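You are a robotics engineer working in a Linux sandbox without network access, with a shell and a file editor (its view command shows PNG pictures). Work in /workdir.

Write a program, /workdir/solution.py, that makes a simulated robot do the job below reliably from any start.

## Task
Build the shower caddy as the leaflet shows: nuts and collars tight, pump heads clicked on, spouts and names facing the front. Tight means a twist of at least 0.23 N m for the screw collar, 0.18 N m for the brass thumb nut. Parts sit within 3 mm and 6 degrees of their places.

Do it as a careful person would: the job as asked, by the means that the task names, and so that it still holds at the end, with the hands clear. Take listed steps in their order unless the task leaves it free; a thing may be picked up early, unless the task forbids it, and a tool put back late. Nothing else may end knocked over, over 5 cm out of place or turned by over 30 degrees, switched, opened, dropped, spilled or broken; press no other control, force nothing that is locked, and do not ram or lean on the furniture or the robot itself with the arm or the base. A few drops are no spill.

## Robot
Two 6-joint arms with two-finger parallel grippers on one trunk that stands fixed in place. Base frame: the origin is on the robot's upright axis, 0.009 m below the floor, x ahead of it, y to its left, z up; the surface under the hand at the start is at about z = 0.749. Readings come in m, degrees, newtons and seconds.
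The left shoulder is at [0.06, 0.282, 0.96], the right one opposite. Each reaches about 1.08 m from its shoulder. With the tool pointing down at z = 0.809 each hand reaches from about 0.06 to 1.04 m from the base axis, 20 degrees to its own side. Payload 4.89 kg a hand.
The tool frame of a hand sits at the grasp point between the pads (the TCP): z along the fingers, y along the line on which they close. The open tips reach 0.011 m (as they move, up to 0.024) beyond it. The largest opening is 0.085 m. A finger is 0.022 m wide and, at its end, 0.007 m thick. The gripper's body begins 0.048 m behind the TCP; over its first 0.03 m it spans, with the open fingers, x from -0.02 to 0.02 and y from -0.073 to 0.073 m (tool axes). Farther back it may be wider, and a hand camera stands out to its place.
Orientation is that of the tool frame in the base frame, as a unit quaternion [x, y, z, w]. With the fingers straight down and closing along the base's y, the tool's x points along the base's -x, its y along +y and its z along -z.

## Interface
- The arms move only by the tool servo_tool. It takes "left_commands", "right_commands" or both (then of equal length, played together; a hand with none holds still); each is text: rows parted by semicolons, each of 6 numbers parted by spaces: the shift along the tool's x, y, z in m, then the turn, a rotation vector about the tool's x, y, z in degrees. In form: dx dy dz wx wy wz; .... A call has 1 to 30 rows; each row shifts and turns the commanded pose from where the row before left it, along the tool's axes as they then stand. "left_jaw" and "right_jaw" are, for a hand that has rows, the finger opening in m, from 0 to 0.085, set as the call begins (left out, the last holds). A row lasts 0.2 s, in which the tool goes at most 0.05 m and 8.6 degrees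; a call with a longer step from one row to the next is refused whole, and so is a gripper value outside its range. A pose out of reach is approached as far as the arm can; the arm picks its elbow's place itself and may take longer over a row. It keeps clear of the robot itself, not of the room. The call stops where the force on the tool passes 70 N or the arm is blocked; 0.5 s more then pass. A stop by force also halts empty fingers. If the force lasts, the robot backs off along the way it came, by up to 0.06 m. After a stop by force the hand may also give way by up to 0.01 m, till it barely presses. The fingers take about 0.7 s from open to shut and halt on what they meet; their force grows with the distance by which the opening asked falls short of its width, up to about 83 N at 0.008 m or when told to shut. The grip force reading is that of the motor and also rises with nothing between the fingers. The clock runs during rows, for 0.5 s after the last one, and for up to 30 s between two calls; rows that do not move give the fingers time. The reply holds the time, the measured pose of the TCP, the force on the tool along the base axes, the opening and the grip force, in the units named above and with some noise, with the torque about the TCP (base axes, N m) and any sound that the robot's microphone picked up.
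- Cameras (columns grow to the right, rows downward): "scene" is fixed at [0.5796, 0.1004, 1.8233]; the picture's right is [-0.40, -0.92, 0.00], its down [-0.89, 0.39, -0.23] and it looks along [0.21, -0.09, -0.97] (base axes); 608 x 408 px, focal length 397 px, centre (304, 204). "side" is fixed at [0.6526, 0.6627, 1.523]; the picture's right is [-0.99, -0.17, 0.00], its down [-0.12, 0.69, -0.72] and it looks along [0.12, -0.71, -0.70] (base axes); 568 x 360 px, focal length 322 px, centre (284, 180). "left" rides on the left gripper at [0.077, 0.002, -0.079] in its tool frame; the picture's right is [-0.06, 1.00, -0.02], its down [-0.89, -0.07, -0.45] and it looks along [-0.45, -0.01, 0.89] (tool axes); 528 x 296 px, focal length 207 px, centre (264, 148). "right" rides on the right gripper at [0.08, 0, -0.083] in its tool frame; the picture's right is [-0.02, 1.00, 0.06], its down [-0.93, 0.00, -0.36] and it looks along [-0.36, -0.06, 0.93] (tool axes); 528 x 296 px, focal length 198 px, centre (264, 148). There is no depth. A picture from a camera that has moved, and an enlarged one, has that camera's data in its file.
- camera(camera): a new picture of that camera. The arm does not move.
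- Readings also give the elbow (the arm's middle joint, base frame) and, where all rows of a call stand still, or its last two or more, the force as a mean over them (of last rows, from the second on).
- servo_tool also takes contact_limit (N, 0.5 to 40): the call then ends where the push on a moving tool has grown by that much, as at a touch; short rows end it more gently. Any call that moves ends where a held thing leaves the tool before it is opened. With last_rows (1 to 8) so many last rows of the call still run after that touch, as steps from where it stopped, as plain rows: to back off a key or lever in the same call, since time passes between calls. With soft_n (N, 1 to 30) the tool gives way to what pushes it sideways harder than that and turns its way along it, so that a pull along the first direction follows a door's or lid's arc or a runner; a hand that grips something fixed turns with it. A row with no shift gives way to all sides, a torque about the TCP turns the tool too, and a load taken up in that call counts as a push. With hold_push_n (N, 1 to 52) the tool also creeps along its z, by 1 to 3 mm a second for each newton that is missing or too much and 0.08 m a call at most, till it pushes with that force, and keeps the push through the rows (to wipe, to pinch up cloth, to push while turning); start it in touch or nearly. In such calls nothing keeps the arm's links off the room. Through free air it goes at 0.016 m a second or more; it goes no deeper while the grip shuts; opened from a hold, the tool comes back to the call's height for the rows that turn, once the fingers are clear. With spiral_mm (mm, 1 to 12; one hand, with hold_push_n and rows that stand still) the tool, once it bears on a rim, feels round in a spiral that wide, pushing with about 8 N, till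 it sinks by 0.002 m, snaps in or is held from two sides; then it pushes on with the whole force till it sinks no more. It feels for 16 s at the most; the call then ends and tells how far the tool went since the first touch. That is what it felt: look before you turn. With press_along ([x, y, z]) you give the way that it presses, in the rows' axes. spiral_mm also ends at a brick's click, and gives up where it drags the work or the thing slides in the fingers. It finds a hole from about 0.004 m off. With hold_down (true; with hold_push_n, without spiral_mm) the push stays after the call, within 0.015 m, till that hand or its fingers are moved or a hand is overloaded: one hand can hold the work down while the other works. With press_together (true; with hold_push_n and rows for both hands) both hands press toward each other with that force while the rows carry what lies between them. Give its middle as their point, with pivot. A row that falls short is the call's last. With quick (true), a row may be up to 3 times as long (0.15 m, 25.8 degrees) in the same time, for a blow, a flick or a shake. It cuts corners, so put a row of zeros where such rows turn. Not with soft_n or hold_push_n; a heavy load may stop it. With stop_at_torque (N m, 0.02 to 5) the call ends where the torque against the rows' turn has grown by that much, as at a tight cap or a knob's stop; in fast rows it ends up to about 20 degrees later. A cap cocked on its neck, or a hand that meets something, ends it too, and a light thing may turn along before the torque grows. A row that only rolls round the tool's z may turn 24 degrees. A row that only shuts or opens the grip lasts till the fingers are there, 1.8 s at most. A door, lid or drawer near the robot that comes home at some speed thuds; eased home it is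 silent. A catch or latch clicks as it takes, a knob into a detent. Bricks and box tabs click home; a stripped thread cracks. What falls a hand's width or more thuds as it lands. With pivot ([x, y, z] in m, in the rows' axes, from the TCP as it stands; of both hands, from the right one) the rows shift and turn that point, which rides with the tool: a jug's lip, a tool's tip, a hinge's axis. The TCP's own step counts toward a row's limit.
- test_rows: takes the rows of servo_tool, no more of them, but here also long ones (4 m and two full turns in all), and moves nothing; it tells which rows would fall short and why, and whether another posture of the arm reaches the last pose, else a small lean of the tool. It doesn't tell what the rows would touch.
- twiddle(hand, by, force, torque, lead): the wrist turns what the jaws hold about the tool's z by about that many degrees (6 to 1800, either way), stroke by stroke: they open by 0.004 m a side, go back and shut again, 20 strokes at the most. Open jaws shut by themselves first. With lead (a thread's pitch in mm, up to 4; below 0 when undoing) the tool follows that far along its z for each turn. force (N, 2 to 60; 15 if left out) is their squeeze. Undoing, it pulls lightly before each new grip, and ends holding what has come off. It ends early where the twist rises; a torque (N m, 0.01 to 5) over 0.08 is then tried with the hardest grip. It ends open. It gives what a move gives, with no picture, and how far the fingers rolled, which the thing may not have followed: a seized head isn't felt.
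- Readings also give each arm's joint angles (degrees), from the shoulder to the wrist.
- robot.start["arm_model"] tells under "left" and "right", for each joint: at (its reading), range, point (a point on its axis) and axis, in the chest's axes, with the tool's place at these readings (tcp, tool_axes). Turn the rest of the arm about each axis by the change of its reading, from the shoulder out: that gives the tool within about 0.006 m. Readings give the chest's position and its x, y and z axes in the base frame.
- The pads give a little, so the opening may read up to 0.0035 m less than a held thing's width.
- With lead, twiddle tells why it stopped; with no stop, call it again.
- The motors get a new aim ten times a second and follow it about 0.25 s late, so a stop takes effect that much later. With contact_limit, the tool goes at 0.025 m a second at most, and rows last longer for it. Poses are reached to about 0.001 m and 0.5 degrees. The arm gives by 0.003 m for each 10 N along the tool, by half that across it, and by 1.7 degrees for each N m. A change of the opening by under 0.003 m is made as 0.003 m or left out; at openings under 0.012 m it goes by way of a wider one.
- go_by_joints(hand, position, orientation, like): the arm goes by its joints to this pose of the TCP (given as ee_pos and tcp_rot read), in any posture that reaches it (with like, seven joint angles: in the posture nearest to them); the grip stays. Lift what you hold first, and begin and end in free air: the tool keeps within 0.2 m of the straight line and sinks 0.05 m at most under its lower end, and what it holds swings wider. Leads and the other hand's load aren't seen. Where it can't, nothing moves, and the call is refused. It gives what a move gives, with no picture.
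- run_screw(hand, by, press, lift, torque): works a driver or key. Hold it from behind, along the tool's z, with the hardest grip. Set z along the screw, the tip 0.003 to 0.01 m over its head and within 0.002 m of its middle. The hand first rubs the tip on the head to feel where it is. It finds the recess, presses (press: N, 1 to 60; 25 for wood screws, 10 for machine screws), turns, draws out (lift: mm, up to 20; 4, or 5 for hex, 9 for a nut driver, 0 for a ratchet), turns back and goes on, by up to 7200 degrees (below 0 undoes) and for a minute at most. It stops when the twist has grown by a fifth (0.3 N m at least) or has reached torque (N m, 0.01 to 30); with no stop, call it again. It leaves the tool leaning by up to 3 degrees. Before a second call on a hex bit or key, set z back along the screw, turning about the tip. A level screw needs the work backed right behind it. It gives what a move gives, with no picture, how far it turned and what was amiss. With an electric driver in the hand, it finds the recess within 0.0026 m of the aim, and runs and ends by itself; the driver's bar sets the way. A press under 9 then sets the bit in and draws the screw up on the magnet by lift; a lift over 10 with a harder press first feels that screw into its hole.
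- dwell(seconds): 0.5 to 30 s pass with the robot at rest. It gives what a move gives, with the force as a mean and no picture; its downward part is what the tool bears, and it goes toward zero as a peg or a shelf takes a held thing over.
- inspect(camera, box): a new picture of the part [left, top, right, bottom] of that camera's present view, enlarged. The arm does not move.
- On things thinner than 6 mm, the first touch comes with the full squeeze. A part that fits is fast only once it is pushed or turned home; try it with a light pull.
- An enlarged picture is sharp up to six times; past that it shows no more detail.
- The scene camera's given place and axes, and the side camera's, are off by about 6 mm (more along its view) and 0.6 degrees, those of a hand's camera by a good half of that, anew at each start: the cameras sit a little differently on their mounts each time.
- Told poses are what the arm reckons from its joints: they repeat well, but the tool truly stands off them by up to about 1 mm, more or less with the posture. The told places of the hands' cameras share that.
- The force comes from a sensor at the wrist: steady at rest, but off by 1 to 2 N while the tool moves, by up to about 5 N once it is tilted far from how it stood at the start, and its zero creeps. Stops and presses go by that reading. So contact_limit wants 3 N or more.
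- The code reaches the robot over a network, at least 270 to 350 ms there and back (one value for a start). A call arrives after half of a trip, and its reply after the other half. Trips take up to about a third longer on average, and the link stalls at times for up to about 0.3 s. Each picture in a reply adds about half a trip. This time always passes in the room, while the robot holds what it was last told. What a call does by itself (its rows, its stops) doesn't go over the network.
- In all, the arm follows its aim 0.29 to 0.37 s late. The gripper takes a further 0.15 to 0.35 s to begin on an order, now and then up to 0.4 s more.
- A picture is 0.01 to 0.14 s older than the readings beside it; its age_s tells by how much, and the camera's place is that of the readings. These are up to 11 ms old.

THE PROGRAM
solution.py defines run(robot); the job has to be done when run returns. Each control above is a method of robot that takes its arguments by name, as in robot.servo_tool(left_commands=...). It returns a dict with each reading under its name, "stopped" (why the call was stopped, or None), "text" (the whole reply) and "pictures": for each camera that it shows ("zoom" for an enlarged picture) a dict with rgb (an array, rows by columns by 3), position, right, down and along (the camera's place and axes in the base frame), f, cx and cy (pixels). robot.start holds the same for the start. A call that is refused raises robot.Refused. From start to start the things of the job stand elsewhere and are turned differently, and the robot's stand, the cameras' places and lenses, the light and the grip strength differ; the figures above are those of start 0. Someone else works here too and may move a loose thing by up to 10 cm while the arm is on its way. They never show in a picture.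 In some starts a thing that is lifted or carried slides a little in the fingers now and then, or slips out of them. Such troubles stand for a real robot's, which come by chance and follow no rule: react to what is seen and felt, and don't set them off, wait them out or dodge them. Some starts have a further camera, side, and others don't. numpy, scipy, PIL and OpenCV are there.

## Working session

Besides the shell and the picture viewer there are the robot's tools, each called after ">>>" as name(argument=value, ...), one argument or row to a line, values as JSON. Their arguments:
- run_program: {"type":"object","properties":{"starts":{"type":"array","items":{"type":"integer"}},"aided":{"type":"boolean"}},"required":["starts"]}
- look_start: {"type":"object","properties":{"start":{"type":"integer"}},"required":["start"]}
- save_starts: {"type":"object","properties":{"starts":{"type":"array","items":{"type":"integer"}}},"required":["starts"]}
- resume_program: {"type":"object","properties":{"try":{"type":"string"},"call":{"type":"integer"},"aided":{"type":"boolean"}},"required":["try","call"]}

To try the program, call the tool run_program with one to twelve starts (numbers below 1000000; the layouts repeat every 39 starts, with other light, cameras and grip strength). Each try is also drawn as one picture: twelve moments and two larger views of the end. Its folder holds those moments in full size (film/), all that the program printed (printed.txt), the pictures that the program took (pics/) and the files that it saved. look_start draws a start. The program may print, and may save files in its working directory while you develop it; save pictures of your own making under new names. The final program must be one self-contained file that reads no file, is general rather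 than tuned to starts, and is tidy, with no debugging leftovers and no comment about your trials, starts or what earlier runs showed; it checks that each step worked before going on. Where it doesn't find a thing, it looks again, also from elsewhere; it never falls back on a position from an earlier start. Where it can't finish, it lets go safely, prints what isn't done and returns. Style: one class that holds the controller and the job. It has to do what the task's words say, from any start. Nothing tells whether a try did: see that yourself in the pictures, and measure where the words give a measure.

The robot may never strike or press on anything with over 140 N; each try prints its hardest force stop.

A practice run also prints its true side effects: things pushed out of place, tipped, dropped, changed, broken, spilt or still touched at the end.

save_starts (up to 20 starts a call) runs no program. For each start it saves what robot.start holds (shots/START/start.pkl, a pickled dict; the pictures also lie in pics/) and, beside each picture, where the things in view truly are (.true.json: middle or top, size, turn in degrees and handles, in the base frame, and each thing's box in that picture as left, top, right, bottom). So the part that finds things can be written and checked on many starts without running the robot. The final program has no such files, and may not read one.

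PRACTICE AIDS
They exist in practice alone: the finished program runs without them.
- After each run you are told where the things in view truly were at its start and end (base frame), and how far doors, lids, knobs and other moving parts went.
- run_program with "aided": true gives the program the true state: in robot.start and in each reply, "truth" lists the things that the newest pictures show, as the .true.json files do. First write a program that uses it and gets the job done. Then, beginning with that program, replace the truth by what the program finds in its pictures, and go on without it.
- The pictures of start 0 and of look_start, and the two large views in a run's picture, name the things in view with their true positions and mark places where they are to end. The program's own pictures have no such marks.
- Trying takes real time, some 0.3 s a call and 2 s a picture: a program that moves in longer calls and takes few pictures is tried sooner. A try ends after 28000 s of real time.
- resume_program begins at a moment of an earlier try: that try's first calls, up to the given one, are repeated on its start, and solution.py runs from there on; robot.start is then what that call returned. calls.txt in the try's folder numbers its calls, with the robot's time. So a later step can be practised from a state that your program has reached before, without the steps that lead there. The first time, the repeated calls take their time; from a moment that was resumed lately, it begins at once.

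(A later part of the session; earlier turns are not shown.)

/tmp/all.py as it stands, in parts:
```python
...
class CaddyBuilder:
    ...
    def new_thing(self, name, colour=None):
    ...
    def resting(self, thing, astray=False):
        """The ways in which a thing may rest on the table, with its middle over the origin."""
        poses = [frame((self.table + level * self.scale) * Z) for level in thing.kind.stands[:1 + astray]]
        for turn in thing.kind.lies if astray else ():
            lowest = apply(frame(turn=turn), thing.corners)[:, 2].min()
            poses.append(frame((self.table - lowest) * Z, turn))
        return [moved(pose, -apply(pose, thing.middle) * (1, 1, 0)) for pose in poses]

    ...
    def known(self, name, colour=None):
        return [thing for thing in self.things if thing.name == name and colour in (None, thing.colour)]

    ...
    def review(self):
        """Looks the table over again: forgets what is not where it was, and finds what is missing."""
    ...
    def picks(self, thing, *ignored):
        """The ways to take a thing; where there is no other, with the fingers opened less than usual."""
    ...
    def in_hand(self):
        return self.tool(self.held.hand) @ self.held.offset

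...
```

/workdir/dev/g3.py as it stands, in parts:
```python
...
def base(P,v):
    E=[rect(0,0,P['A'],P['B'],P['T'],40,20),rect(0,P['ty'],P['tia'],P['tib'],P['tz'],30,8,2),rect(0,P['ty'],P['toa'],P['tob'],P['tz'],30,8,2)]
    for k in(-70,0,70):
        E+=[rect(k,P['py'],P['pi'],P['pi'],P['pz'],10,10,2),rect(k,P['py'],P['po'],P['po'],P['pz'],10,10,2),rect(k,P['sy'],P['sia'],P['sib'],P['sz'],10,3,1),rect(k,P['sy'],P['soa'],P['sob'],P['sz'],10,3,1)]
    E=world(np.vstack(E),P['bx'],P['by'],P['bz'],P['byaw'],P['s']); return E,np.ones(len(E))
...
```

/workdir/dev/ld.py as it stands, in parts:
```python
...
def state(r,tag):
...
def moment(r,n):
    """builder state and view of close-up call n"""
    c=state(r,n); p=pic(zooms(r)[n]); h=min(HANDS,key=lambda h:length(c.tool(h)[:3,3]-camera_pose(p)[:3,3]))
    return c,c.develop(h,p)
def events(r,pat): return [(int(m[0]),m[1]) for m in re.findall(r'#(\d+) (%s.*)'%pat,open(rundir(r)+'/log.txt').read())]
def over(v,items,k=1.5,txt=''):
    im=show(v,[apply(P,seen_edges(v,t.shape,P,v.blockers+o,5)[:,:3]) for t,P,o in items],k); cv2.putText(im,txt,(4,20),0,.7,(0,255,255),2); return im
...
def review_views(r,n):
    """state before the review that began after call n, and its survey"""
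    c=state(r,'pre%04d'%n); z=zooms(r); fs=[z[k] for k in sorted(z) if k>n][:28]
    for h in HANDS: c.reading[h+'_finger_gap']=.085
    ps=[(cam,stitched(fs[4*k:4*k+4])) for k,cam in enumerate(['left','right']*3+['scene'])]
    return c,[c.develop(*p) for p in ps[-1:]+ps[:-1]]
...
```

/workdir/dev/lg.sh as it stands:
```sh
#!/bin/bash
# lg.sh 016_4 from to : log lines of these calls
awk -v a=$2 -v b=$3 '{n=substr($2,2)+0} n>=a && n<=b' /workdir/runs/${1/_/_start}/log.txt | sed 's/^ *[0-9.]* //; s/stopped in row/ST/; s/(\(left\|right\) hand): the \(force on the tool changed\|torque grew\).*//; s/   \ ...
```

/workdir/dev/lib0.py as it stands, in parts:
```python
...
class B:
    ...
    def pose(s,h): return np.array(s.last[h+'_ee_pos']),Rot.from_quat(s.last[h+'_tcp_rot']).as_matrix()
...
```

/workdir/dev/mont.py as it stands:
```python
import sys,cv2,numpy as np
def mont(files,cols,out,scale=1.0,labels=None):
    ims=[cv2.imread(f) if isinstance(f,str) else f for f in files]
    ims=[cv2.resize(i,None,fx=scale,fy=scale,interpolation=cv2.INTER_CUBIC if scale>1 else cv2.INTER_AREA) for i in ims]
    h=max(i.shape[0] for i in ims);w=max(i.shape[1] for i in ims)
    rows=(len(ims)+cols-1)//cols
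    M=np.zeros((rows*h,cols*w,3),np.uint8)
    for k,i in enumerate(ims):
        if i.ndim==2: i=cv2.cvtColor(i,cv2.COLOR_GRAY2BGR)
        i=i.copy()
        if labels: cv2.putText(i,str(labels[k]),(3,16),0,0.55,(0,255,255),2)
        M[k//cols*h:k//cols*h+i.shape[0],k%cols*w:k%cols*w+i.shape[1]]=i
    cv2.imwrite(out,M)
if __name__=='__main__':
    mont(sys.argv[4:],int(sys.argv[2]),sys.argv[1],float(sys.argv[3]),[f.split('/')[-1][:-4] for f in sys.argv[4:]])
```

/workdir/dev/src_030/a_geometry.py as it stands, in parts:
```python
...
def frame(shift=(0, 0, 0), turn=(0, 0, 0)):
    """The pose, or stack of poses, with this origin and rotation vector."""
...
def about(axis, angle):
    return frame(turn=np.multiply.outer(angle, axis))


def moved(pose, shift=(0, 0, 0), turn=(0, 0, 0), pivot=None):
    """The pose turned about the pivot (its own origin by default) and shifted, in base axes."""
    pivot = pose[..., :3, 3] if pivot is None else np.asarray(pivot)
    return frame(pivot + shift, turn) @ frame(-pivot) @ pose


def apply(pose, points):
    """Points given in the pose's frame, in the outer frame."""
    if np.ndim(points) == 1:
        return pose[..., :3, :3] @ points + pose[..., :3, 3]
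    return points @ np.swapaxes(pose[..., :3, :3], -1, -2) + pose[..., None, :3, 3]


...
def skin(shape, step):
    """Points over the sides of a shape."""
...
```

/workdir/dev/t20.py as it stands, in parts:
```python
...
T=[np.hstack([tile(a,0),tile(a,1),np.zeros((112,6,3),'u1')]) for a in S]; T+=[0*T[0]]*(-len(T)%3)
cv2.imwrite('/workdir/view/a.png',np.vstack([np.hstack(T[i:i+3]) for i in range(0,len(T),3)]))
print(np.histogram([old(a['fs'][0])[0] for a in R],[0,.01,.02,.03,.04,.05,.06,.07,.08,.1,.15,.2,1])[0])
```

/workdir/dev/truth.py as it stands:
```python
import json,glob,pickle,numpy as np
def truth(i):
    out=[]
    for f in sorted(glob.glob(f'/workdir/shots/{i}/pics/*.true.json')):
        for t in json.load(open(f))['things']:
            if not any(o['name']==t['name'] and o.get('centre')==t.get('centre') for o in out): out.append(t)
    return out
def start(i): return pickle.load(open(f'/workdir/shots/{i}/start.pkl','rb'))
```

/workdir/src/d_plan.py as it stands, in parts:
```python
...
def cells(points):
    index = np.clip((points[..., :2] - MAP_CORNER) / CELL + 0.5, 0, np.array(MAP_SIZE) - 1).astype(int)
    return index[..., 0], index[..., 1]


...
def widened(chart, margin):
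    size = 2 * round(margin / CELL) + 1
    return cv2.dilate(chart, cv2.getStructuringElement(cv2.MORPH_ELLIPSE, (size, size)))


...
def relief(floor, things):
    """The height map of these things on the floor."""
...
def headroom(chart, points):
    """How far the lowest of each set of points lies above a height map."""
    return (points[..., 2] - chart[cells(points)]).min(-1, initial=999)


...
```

```bash
cd /workdir/dev; ./lg.sh 034_94 30 520 150 | grep -E "STEP|grip|SEEK|fit |!!!|HOVER|STOP|EXAM|FOLLOW" | sed -E 's/real.*//; s/ at \[.*cost/ c/' | head -90
```

```text
#35 fit base light 0.84 [892. 144.7 735.5] h-89.5 t0.0 moved [-0.6 -0.3 1.1] [-0. -0. -0.] [34, 35]
#44 FOLLOW [3.9 1.5 -0. ] [0. 0. 0.1]
#44 == STEP tray None [0. -25.1 6. ] 
#44 HOVER tray light [662.5 95.4 735. ] h98.9 t0.0 left tilt 0 closing 270 90 c 3
#48 fit tray light 0.92 [662.3 95.4 735.1] h98.9 t0.0 moved [-0.1 -0. 0.1] [-0. -0. -0.1] [48, 46]
#51 !!! fit RuntimeError('the tray is not where it should be')
#51 fit tray light 0.59 [662.3 95.4 735.1] h98.9 t0.0 moved [0. 0. 0.] [0. 0. 0.] [51]
#85 FOLLOW [-0.3 -0.3 -0.1] [0. -0. -0.1]
#89 EXAM tray [637.9 159.9 736.2] h99.0 t1.0 -> tray 0.91 [638.1 160.4 735.5] h99.0 t2.5 [89, 87]
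#89 == STEP tray None [0. -25.1 6. ] 
#89 HOVER tray light [638.1 160.4 735.5] h99.0 t2.5 left tilt 0 closing 270 90 c 5
#93 fit tray light 0.93 [637.6 160. 735.1] h98.9 t0.6 moved [-1. -0.4 -0.4] [0.2 -3.1 -0.1] [93, 91]
#96 fit tray light 0.91 [637.5 158.5 735.1] h98.8 t0.9 moved [0.2 -1.4 0. ] [-0.4 1.5 -0.1] [96]
#101 grip tray 0.85 foot [-0.1 -0.1 0.1] [-0. -0.2 0.3]
#101 fit base light 0.84 [871.7 121.5 736.3] h-83.0 t0.0 moved [0. 0.3 1. ] [-0. 0. 0.] [101, 99]
#107 SEEK True [-0.2 -1.4 0.7] [-0.4 -0. -0.2]
#112 fit tray light 0.91 [844.3 118.9 743.1] h-83.0 t0.0 moved [-0.4 0.7 0.3] [-0. 0. -0.] [110, 112]
#112 == STEP bottle green [-70. 28. 6.] 
#112 HOVER bottle green [754.2 608.7 735.3] h31.1 t0.1 left tilt 0 closing 90 180 c 2
#116 fit bottle green 0.87 [753.6 608.1 736.4] h30.6 t0.0 moved [-0.7 -0.6 1.1] [-0. -0.1 -0.5] [116, 114]
#123 grip bottle 0.49 foot [-0.6 -0.7 -0.1] [0.2 -0.2 -0.8]
#123 fit base light 0.83 [871.6 121.4 736.2] h-83.0 t0.0 moved [-0.1 -0.1 -0.1] [-0. 0. -0.] [123, 121]
#155 SEEK False [0.3 0.1 12. ] [0. -0.3 -1.3]
#159 grip bottle 0.46 foot [1.8 0.1 0. ] [0. 0.8 0.1]
#159 fit base light 0.85 [871.6 121.1 735.8] h-83.0 t0.0 moved [-0. -0.2 -0.4] [-0. 0. 0.] [159, 157]
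#190 SEEK False [0.5 1.7 12.8] [0.4 0.1 0.1]
#194 grip bottle 0.41 foot [-0.5 -0.7 0. ] [0.2 -0.3 -0.6]
#194 fit base light 0.85 [871.5 121.3 735.9] h-83.0 t0.0 moved [-0.1 0.2 0.1] [-0. 0. -0.] [194, 192]
#225 SEEK False [1.6 -0.1 23.4] [-0.1 -0.2 0.8]
#225 !!! insert RuntimeError('the bottle does not go in')
#227 grip bottle 0.36 foot [-0.6 -1. 0. ] [0.2 -0.3 -0.5]
#265 FOLLOW [-0.1 -0.2 -0.3] [0. -0. -0.]
#265 == STEP bottle green [-70. 28. 6.] 
#265 HOVER bottle green [754.6 607.3 736.4] h-59.4 t0.5 left tilt 0 closing 180 180 c 3
#269 fit bottle green 0.40 [756.9 603.4 735.7] h-61.5 t0.3 moved [2.4 -4. -0.7] [0.1 0.1 -2.1] [269, 267]
#276 grip bottle 0.74 foot [-7.8 -0.3 -0. ] [0.1 -3.7 0.5]
#276 fit base light 0.85 [871.8 121.1 735. ] h-83.0 t0.0 moved [0.4 0. -0.6] [-0. 0. 0.] [276, 274]
#279 SEEK True [0. 0.4 4. ] [0.1 -0.2 -0.2]
#284 fit bottle green 0.76 [892.4 200.8 744.5] h-83.4 t0.0 moved [-0.2 0.8 3.1] [0. -0. -0.4] [282, 284]
#284 == STEP bottle orange [0. 28. 6.] 
#284 HOVER bottle orange [880.3 528.7 735.8] h5.5 t0.0 left tilt -10 closing 90 180 c 5
#288 fit bottle orange 0.91 [880. 528.7 735.9] h6.1 t0.1 moved [-0.4 -0.1 0.1] [0.1 -0. 0.6] [288, 286]
#295 grip bottle 0.77 foot [-0.1 -0.4 -0.1] [0.1 -0.3 -0.5]
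#295 fit base light 0.82 [871.6 121.3 735.6] h-83.1 t0.0 moved [-0.1 0.2 0.6] [-0. -0. -0.1] [295, 293]
#297 SEEK True [-0.7 -0.2 1.7] [-0. 0.3 0. ]
#302 fit bottle orange 0.83 [901.4 124.3 742.7] h-83.9 t0.1 moved [-0.2 -0.6 0.7] [-0. -0. -0.8] [300, 302]
#302 == STEP bottle pink [70. 28. 6.] 
#302 HOVER bottle pink [900.4 428. 735.8] h32.4 t0.0 left tilt -20 closing 90 180 c 10
#306 fit bottle pink 0.91 [899.2 427.7 736. ] h31.5 t0.0 moved [-1.1 -0.2 0.2] [-0. -0. -0.9] [306, 304]
#311 grip bottle 0.77 foot [0.5 -0.4 -0.3] [0. -0.1 -0.3]
#311 fit base light 0.75 [871.5 121.4 735.6] h-83.2 t0.0 moved [-0.1 0.1 0. ] [0. 0. -0.1] [311]
#313 SEEK True [0. 0.1 1.6] [-0.1 -0.1 -0.1]
#318 fit bottle pink 0.78 [911. 49.6 743.3] h-84.0 t0.0 moved [0.4 -0.3 1.2] [-0. -0. -0.8] [316, 318]
#318 == STEP plate None [0. 28. 106.] 
#318 HOVER plate light [736.8 100.2 747.7] h102.2 t0.0 left tilt -15 closing 270 90 c 13
#322 fit plate light 0.94 [736.8 100.2 747.3] h102.2 t0.0 moved [-0.1 0.1 -0.4] [-0. -0. -0.] [322, 320]
#325 fit plate light 0.92 [737. 100.4 747. ] h102.2 t0.0 moved [0.2 0.2 -0.3] [0.1 0. -0. ] [325]
#327 !!! insert RuntimeError('the plate has slipped out of the fingers')
#361 FOLLOW [0.4 -0.2 -0.2] [0. 0. 0.2]
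#365 EXAM plate [780.3 107.7 744.6] h97.2 t5.1 -> plate 0.85 [780.3 107.6 744.8] h97.2 t5.8 [365, 363]
#365 == STEP plate None [0. 28. 106.] 
#365 STOP [876. 492. 735.7] h150.0 t0.0
#365 HOVER plate light [780.3 107.6 744.8] h97.2 t5.8 left tilt -5 closing 0 0 c 203
#369 fit plate light 0.95 [780.2 107.6 744.8] h97.1 t6.2 moved [-0.1 0.1 -0. ] [-0.1 0.4 -0. ] [369, 367]
#372 fit plate light 0.94 [780.1 107.5 744.8] h97.1 t6.1 moved [-0. -0.1 -0. ] [0. -0.1 -0. ] [372]
#375 grip plate 0.96 foot [0.1 0.1 0.1] [-0. 0.2 0.1]
#379 HOVER plate light [876. 492. 735.7] h150.0 t0.0 left tilt -15 closing 270 90 c 13
#383 fit plate light 0.94 [875.4 492.5 735.5] h150.3 t0.0 moved [-0.6 0.5 -0.2] [-0. -0. 0.3] [383, 381]
#386 fit plate light 0.91 [875.4 492.4 735.2] h150.2 t0.0 moved [0. -0.1 -0.3] [0. 0. -0.] [386]
#391 grip plate 0.84 foot [0.5 0.1 3. ] [0. 0.4 0.1]
#391 fit base light 0.77 [871.7 120.9 735. ] h-83.0 t0.0 moved [-0.2 -0.3 -0.4] [-0. -0. -0.] [391, 389]
#393 SEEK True [0.9 -0.2 -0.4] [0. -0.3 0.1]
#398 fit plate light 0.87 [902.3 125.2 849.9] h-82.8 t0.0 moved [0.5 0.6 0.3] [-0. 0. 0.1] [396, 398]
#398 == STEP nut None [-126. 28. 118.] 
#398 HOVER nut brass [808.5 347.7 735.5] h-0.6 t0.0 left tilt 0 closing 100 170 c 0
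#402 fit nut brass 0.85 [808.4 347.6 734.9] h-0.3 t0.0 moved [-0.1 -0.1 -0.6] [-0. 0. 0.2] [402, 400]
#409 grip nut 0.81 foot [0. -0. 0.1] [0. -0.1 0. ]
#409 fit plate light 0.81 [902.4 126. 849.5] h-82.8 t0.0 moved [0.1 0.8 -0.4] [0. -0. -0.] [409, 407]
#411 SEEK True [0.2 -0.9 1.1] [0.2 0.2 0.2]
#416 fit nut brass 0.85 [885.8 260.2 863. ] h-82.8 t0.0 moved [0.4 -1. 0.5] [0. 0. 0.1] [414, 416]
#420 fit nut brass 0.84 [884.9 260. 863.6] h-82.7 t0.0 moved [-0.9 -0.1 0.6] [-0. 0. 0.1] [420, 418]
#456 TIGHT False grip 23 -0.01 0.17 0.24 0.2 0.22 0.19 0.17 0.14 0.11 0.1 0.01 0.11 0.15 0.23 0.21 0.2
#463 TIGHT True grip 34 -0.02 0.23 0.36 0.31
#468 fit nut brass 0.81 [885.1 260.2 856. ] h-82.4 t0.0 moved [0.2 0.2 0. ] [0. -0. 0.2] [466, 468]
#470 FOLLOW [-0.2 -1. 0. ] [-0. 0. 0.]
#470 == STEP nut None [126. 28. 118.] 
#470 HOVER nut brass [752.9 -286. 735.6] h-0.1 t0.0 right tilt -20 closing 90 200 c 12
#475 fit nut brass 0.75 [753.5 -286.2 734.3] h-0.2 t0.0 moved [0.6 -0.2 -1.3] [0. 0. -0.] [475, 473]
#479 !!! insert RuntimeError('the nut has slipped out of the fingers')
#513 FOLLOW [-0.1 -0.1 0. ] [-0. 0. -0.]
```

```bash
cd /workdir/dev; for s in 89 90 91 92 93 95 98 99 100 101; do d=../runs/034_start$s; echo "$s $(stat -c %y $d/log.txt | cut -c12-19) $(grep STEP $d/log.txt | tail -1 | cut -c1-45) | $(grep '!!!' $d/log.txt | cut -c9-90 | tr '\n' ';')"; done; stat -c %y ../runs/034_start{85,94}/log.txt; dmesg 2>/dev/null | tail -5; ./lg.sh 034_94 476 560 150 | grep -v left_=0.085 | head -14; cat > t21.py <<'EOF'
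from sim import *
import resource
m=lambda s:print(s,resource.getrusage(0).ru_maxrss//1000)
m('start'); c,vs=review_views('034_85',60); m('views')
c.survey=lambda:vs; c.examine=lambda t,p,w:(t,Record(pose=p)); c.review(); m('review'); c.picks(c.known('tray')[0]); m('picks')
EOF
python3 t21.py
```

```text
89 20:51:31 1157.1 #474 == STEP collar None [ 70.   28.   | 164 !!! take RuntimeError('the nut was not gripped: it is not between the fingers';
90 20:51:26 1237.7 #552 == STEP head None [  0.  28. 162. | 43 !!! bring_base RuntimeError('the base has slipped out of the fingers');176 !!! take RuntimeError('the nut was not gripped: it is not between the fingers';
91 20:51:30 1215.5 #572 == STEP name orange [  0.  -58.1  | 89 !!! insert RuntimeError('the bottle has slipped out of the fingers');
92 20:51:23 1138.1 #449 == STEP collar None [-70.   28.   | 39 !!! fit RuntimeError('the tray is not where it should be');
93 20:51:32 1204.1 #486 == STEP head None [  0.  28. 162. | 
95 20:51:23 1016.2 #398 == STEP collar None [-70.   28.   | 
98 20:51:27 1108.5 #501 == STEP head None [  0.  28. 162. | 
99 20:51:31 1257.8 #525 == STEP collar None [ 70.   28.   | 211 !!! insert RuntimeError('the plate has slipped out of the fingers');
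100 20:51:32 1125.9 #444 == STEP head None [-70.  28. 162. | 
101 20:51:30 1241.7 #550 == STEP collar None [-70.   28.   | 195 !!! insert RuntimeError('the bottle does not go in');
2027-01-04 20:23:21.584261855 +0000
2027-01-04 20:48:27.640333854 +0000
#476 r 4 [747.3 -286.5 782.7] F [-0.3 0.5 -0.1] T -0.11 -0.06 -0.05 gap 40.7 0 e103 s-0
#477 r 6 conta=6 [746.9 -285.6 762.2] F [0.1 0.1 -0.2] T -0.04 -0.02 -0.03 gap 40.7 0 e103 s0
#477 feel False [-0.3 0.5 -0.3]
#478 r 1 right=0.0191 [747. -285.7 761.9] F [0.1 0.2 0.1] T -0.06 0.0 -0.04 gap 26.9 73 e103 s0
#479 r 16 [886.7 39.7 915.7] F [-0.2 0.4 -0.4] T -0.08 -0.05 -0.04 gap 19.5 0 e37 s-6 heard: thud ST 16 (right hand): the held thing left the tool; th
#479 !!! insert RuntimeError('the nut has slipped out of the fingers')
#480 r 1 right=0.0285 [886.8 40.2 915.9] F [-0.3 -0.1 -0.5] T -0.03 -0.07 -0.03 gap 28.8 0 e38 s-6
#481 r 3 [886.9 40.4 945.6] F [-0.4 0.1 -1. ] T -0.04 -0.12 -0.04 gap 28.8 0 e35 s-6
#513 FOLLOW [-0.1 -0.1 0. ] [-0. 0. -0.]
#514 r 29 right=0.085 [846.8 -70.5 809.7] F [0.1 -0.3 -0.6] T 0.0 -0.08 -0.03 gap 85.3 0 e77 s15
#516 r 4 [845.2 -7.8 810.9] F [-0.4 -0.1 -0.8] T -0.03 -0.16 -0.06 gap 85.3 0 e70 s19
#517 EXAM nut [879.7 -9.6 736.9] h-120.4 t28.3 -> nut 0.68 [870.7 -5.7 742.5] h-0.2 t0.4 [517, 515]
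#517 LOOK s=1.0810 z=735.0 missing []
#517 == STEP nut None [126. 28. 118.] real 1639 cpu 146
start 81
views 298
review 428
picks 428
```

```bash
cd /workdir/dev; cat > t22.py <<'EOF'
import glob,re
for d in sorted(glob.glob('/workdir/runs/0*/log.txt')):
    r=d.split('/')[-2].replace('_start','_')
    if int(r[:3])<19: continue
    L=open(d).read().split('\n')
    for i,l in enumerate(L):
        if 'left the tool' in l and '. ' in l:
            what=re.search(r'the (\w+) has slipped',' '.join(L[i:i+4])); rest=L[i:]
            rows=re.search(r'\. \w (\d+)',l)[1]; row=re.search(r'row (\d+)',l); pos=re.search(r'\[([^]]*)\]',l)[1].split()
            out=[]
            for m in rest[3:]:
                if '!!!' in m and 'slipped' not in m: out.append(m.split("('")[-1][:34])
                if 'SEEK True' in m: out.append('OK'); break
                if 'left the tool' in m: out.append('again'); break
            print(r,l.split()[1],what and what[1],'%s/%s'%(row and row[1],rows),pos[2],sorted(set(out),key=out.index))
EOF
python3 t22.py
```

```text
021_25 #40 tray 8/23 801.1 ['the tray is not between the finger', 'OK']
021_25 #259 nut 10/12 871.2 ['OK']
023_19 #39 None 1/1 789.2 ['OK']
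023_19 #266 plate 9/15 906.8 ['OK']
025_18 #56 tray 9/11 810.7 ['again']
025_18 #104 tray 4/4 800.7 ['the tray was not gripped: it is no']
025_24 #40 tray 9/9 801.3 ['OK']
025_69 #109 bottle 13/21 1010.1 ["no bottle is to be seen')"]
028_24 #104 bottle 10/21 918.3 ['OK']
028_25 #144 bottle 10/22 886.3 ['OK']
028_25 #706 name 9/19 799.6 ['no hand can bring the name to its ']
028_69 #105 tray 7/7 787.9 ['OK']
028_69 #240 plate 7/11 831.1 ['OK']
028_69 #674 head 18/19 773.3 ['again']
028_69 #720 head 3/19 766.3 ['OK']
030_24 #583 name 17/17 793.4 ['OK']
030_34 #126 plate 9/12 899.1 ["no hand can get at the plate')"]
030_37 #887 None 1/1 764.2 []
030_38 #40 tray 8/11 811. ['OK']
030_38 #589 name 11/29 829.1 ['OK']
033_80 #101 tray 7/7 790. ['the tray was not gripped: it is no', 'again']
033_80 #198 tray 1/6 786.9 []
034_85 #58 tray 1/1 799. []
034_90 #43 base 3/3 796.3 ['OK']
034_91 #89 bottle 8/24 890.7 ['OK']
034_94 #327 plate 5/10 808.2 ['OK']
034_94 #479 nut 16/16 915.7 ["no hand can get at the nut')"]
034_99 #211 plate 8/13 894.1 ['OK']
```

```bash
cd /workdir/dev; sed -n 1,50p ../src/d_plan.py; sed -n 192,210p ../src/a_geometry.py; cat > t23.py <<'EOF'
from sim import *
ORDER=['base','rack','tray','bottle','plate','nut','pump','collar','head','name']
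def one(a):
    nm,k=a; c=state('033_82','end'); c.things=[t for t in c.things if ORDER.index(t.name)<ORDER.index(nm) or t.name=='name' and nm=='none']; t=c.new_thing(nm,'green' if nm=='name' else None); t.astray=True
    low=relief(c.floor,[o for o in c.things if o.name in ('base','tray','bottle','rack')]); full=relief(c.floor,c.things); rest=c.resting(t,True)[k]; rng=np.random.default_rng(1)
    i,j=cells(c.base.pose[:3,3]); im=cv2.resize(np.uint8(np.clip((full-c.table)**1*1.5+60,0,255)),None,fx=2,fy=2,interpolation=0)[...,None].repeat(3,2); n=ok=0
    for x in range(0,190,11):
        for y in range(-99,110,11):
            P=frame(apply(c.base.pose,np.array([x,y,0.]))*(1,1,0))@about(Z,rng.uniform(0,360))@rest; pts=apply(P,skin(t.shape,5)); P=moved(P,-headroom(low,pts)*Z)
            if P[2,3]>c.table+45 or apply(P,t.corners)[:,2].min()-widened(low,4)[cells(apply(P,t.middle))]>7: continue
            t.pose=P; c.things.append(t); g=bool(c.picks(t)); c.things.pop(); n+=1; ok+=g; a_,b_=cells(apply(P,t.middle)); cv2.circle(im,(2*int(b_),2*int(a_)),4,(0,200,0) if g else (0,0,255),-1)
    im=im[2*i-170:2*i+170,2*j-280:2*j+20][::-1,::-1].copy(); cv2.putText(im,'%s%d %d/%d'%(nm,k,ok,n),(4,14),0,.5,(0,255,255),1); return im
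ims=mp.Pool(2).map(one,[('nut',0),('nut',1),('collar',0),('head',0),('head',2),('name',2),('pump',1),('nut',2)])
cv2.imwrite('/workdir/view/a.png',np.vstack([np.hstack(ims[:4]),np.hstack(ims[4:])]))
EOF
time python3 t23.py
```

```text
# ---------------------------------------------------------------- reach and room

CELL, MAP_CORNER, MAP_SIZE = 1.5, np.array([400, -900]), (640, 1200)
FULL_SPAN, FULL_SPIN, FULL_LEAN = 806, 170, 52
STILL, DOWN = np.eye(4), about(Y, 180)
HAND_SKIN = skin(HAND_SHAPE, 16)


def cells(points):
    index = np.clip((points[..., :2] - MAP_CORNER) / CELL + 0.5, 0, np.array(MAP_SIZE) - 1).astype(int)
    return index[..., 0], index[..., 1]


def ground_plan(corners):
    return ((corners[:, :2] - MAP_CORNER) / CELL)[:, ::-1]


def widened(chart, margin):
    size = 2 * round(margin / CELL) + 1
    return cv2.dilate(chart, cv2.getStructuringElement(cv2.MORPH_ELLIPSE, (size, size)))


def narrowed(mask, margin):
    return 1 - widened(1 - mask, margin)


def relief(floor, things):
    """The height map of these things on the floor."""
    chart = floor.copy()
    for corners in sorted((apply(thing.pose, hull) for thing in things for hull in thing.hulls),
                          key=lambda corners: corners[:, 2].max()):
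        fill(chart, [ground_plan(corners)], float(corners[:, 2].max()))
    for tray in (thing for thing in things if thing.name == "tray"):
        inside = apply(tray.pose, hulls(abs(tray.shape))[1])
        fill(chart, [ground_plan(inside)], float(inside[:, 2].min()))
    return np.maximum(chart, floor)


def underside(shape):
    """Points over the bottom and the sides of a shape."""
    x, y, a, b, z, _, r, _, _ = shape[0]
    grid = np.mgrid[-a:a + 0.1:16, -b:b + 0.1:16, :1].reshape(3, -1).T
    return np.vstack([grid + (x, y, z), skin(shape, 16)])


def headroom(chart, points):
    """How far the lowest of each set of points lies above a height map."""
    return (points[..., 2] - chart[cells(points)]).min(-1, initial=999)


def tip(opening):
    """How far the fingertips reach beyond the TCP at this opening."""
    return np.sqrt(57 ** 2 - (opening / 2 - 5.5) ** 2) - 32.4


def finger_shape(opening):
    end, inner = tip(opening), opening / 2
    steps = [(11, 0, 7.5, 0, 37.5), (9, 7.5, 13, 6.5, 38), (14, 0, 20, 38, 43), (19, 0, 33, 43, 48 + end)]
    return np.array([piece for side in (1, -1) for a, y0, y1, near, far in steps
                     for piece in block(a, (y1 - y0) / 2, end - far, end - near, y=side * (inner + (y0 + y1) / 2))])


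CAMERA = np.array([80, 0, -80])
HAND_SHAPE = np.array(block(20, 71, -100, -48) + block(38, 38, -300, -72, r=38)
                      + block(14, 20, -120, -83, x=-43) + block(14, 14, -112, -81, x=82) + block(18, 7, -125, -100, x=55))
real	1m27.878s
user	2m37.506s
sys	0m5.443s
```

View /workdir/view/a.png

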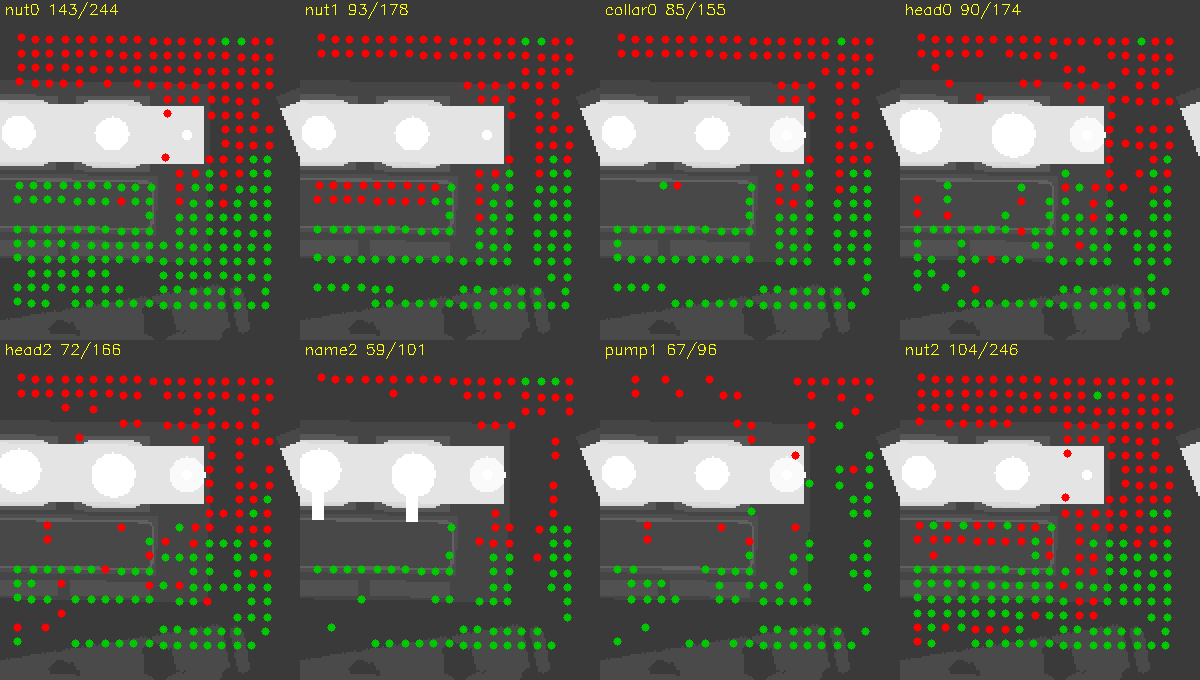

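```bash
cd /workdir/dev; ./lg.sh 034_94 117 127 150; ./lg.sh 034_101 60 260 150 | grep -E "grip|SEEK|fit |!!!|HOVER" | sed -E 's/ at \[.*cost/ c/'; cat > t18.py <<'EOF'
from ld import *
ims=[]
n1=events('034_101','SEEK False')[0][0]; n1=[n for n,e in events('034_101','grip') if n<n1][-1]
for r,n in (('034_94',116),('034_94',123),('034_94',269),('034_94',276),('034_101',n1),('033_31',73)):
    c,v=moment(r,n); t=c.held.thing if c.held else c.known('bottle','green')[0]; P=c.in_hand() if c.held else t.pose; ims.append(over(v,[(t,P,[])],.9,r+':%d'%n))
cv2.imwrite('/workdir/view/a.png',np.vstack([np.hstack(ims[:3]),np.hstack(ims[3:])]))
EOF
python3 t18.py
```

```text
#117 l 4 [753.7 608.1 892.6] F [-0.6 0.2 0.2] T -0.02 -0.1 0.0 gap 39.7 0 e79 s5
#118 l 5 conta=6 [753.9 608.1 873.3] F [0. 0.2 0.7] T -0.02 0.01 0.01 gap 39.7 0 e80 s4
#118 feel False [0.4 0. 0.4]
#119 l 1 left_=0.0211 [753.9 608. 873.5] F [-0.3 0.3 0.7] T -0.03 -0.04 0.01 gap 25.2 43 e80 s4
#120 l 22 [900.1 141. 904.4] F [-0.4 0. 3.8] T 0.03 0.05 0.0 gap 25.2 38 e25 s17
#122 l 4 [892.8 199.4 903.5] F [-0.1 -1.7 4.7] T -0.34 -0.06 0.0 gap 25.2 39 e38 s13
#123 grip bottle 0.49 foot [-0.6 -0.7 -0.1] [0.2 -0.2 -0.8]
#123 fit base light 0.83 [871.6 121.4 736.2] h-83.0 t0.0 moved [-0.1 -0.1 -0.1] [-0. 0. -0.] [123, 121]
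#124 l 1 [892.9 201.4 902.7] F [-1.1 1.7 16.2] T -0.27 -0.07 0.02 gap 25.2 38 e38 s12
#125 l 13 conta=4 [893.2 201.7 902.6] F [0.1 -0.5 1.7] T -0.14 -0.13 -0.03 gap 25.2 39 e37 s12 ST 3 
#125 feel True [0.7 1.3 23.9]
#126 l 12 conta=8 [892.1 201.3 891.1] F [-0.5 -0.4 1.4] T 0.01 -0.02 0.01 gap 25.2 39 e39 s12 ST 10 
#126 feel True [-1.1 -0.4 12.4]
#127 l 7 conta=8 [892.7 201.2 891.1] F [-0.7 0. 0.9] T -0.05 -0.09 0.0 gap 25.2 39 e38 s12 ST 5 
#127 feel True [0.6 -0.1 12.4]
#64 fit tray light 0.88 [904.3 -122.3 747.5] h-89.4 t0.0 moved [2.2 0.7 -0. ] [-0. 0. -0.1] [62, 64]
#64 HOVER bottle green [1021.3 425.9 740.6] h25.3 t0.0 left tilt -45 closing 90 180 c 25
#69 fit bottle green 0.72 [1019.8 425.9 740.7] h23.1 t0.0 moved [-1.5 -0. 0. ] [0. 0. -2.2] [69, 67]
#76 grip bottle 0.63 foot [0.1 -0.4 -0.2] [-0.3 0. -0.5]
#76 fit base light 0.65 [927.9 -122.1 740.8] h-89.2 t0.0 moved [-0.8 0.6 -0.4] [-0. 0. 0.1] [76, 74]
#78 SEEK True [-0.5 -0.5 1.1] [-0.2 0.3 -0.3]
#83 fit bottle green 0.65 [956.9 -47.2 748. ] h-90.0 t0.0 moved [0.3 0. 0.8] [-0. 0. -0.8] [81, 83]
#83 HOVER bottle orange [936.5 301.1 741. ] h41.9 t0.0 left tilt -50 closing 60 150 c 34
#87 fit bottle orange 0.81 [935.8 301.1 740.4] h41.7 t0.1 moved [-0.8 0. -0.6] [0. -0. -0.2] [87, 85]
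#94 grip bottle 0.66 foot [1. -0.3 -1.1] [-0.2 0.5 -0.3]
#94 fit base light 0.64 [928.7 -122.1 740.3] h-89.4 t0.0 moved [0.8 0. -0.6] [0. -0. -0.2] [94, 92]
#125 SEEK False [-2.1 1.5 14.4] [-0.2 0.5 0.1]
#129 grip bottle 0.67 foot [0.6 -0.1 -0.7] [-0.4 0.2 -0.4]
#129 fit base light 0.63 [928.3 -122.1 740.3] h-89.3 t0.0 moved [-0.4 -0.1 -0. ] [0. 0. 0.1] [129, 127]
#160 SEEK False [-1.8 -0.4 14.7] [-0.1 0.1 -1.5]
#164 grip bottle 0.69 foot [0.3 -0. -0.4] [-0.4 0. -0.3]
#164 fit base light 0.63 [928. -121.8 741.1] h-89.3 t0.0 moved [-0.3 0.3 0.8] [0. -0. -0.] [164, 162]
#195 SEEK False [-0.4 0.2 14.2] [0.1 0. -2.3]
#195 !!! insert RuntimeError('the bottle does not go in')
#197 grip bottle 0.72 foot [0.8 0.5 -1.2] [-0.6 0.4 -0.4]
#235 HOVER bottle orange [935.6 302.2 740.4] h-48.7 t0.4 left tilt -50 closing 150 150 c 35
#239 fit bottle orange 0.80 [942.9 304. 739.9] h-51.2 t0.3 moved [7.3 2. -0.5] [-0.1 -0. -2.6] [239, 237]
#246 grip bottle 0.68 foot [1.3 -0.3 -1.9] [-0.3 0.7 -0.3]
#246 fit base light 0.63 [928.2 -122. 740.3] h-89.2 t0.1 moved [-0.1 0.9 -0.7] [0. 0. 0.1] [246, 244]Traceback (most recent call last):
  File "/workdir/dev/t18.py", line 5, in <module>
    c,v=moment(r,n); t=c.held.thing if c.held else c.known('bottle','green')[0]; P=c.in_hand() if c.held else t.pose; ims.append(over(v,[(t,P,[])],.9,r+':%d'%n))
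        ~~~~~~^^^^^
  File "/workdir/dev/ld.py", line 40, in moment
    c=state(r,n); p=pic(zooms(r)[n]); h=min(HANDS,key=lambda h:length(c.tool(h)[:3,3]-camera_pose(p)[:3,3]))
                        ~~~~~^^^
  File "/workdir/dev/ld.py", line 26, in zooms
    d=rundir(r); ns=[int(l.split()[0]) for l in open(d+'/calls.txt') if 'inspect' in l]
                                                ~~~~^^^^^^^^^^^^^^^^
FileNotFoundError: [Errno 2] No such file or directory: '/workdir/runs/034_start101/calls.txt'
```

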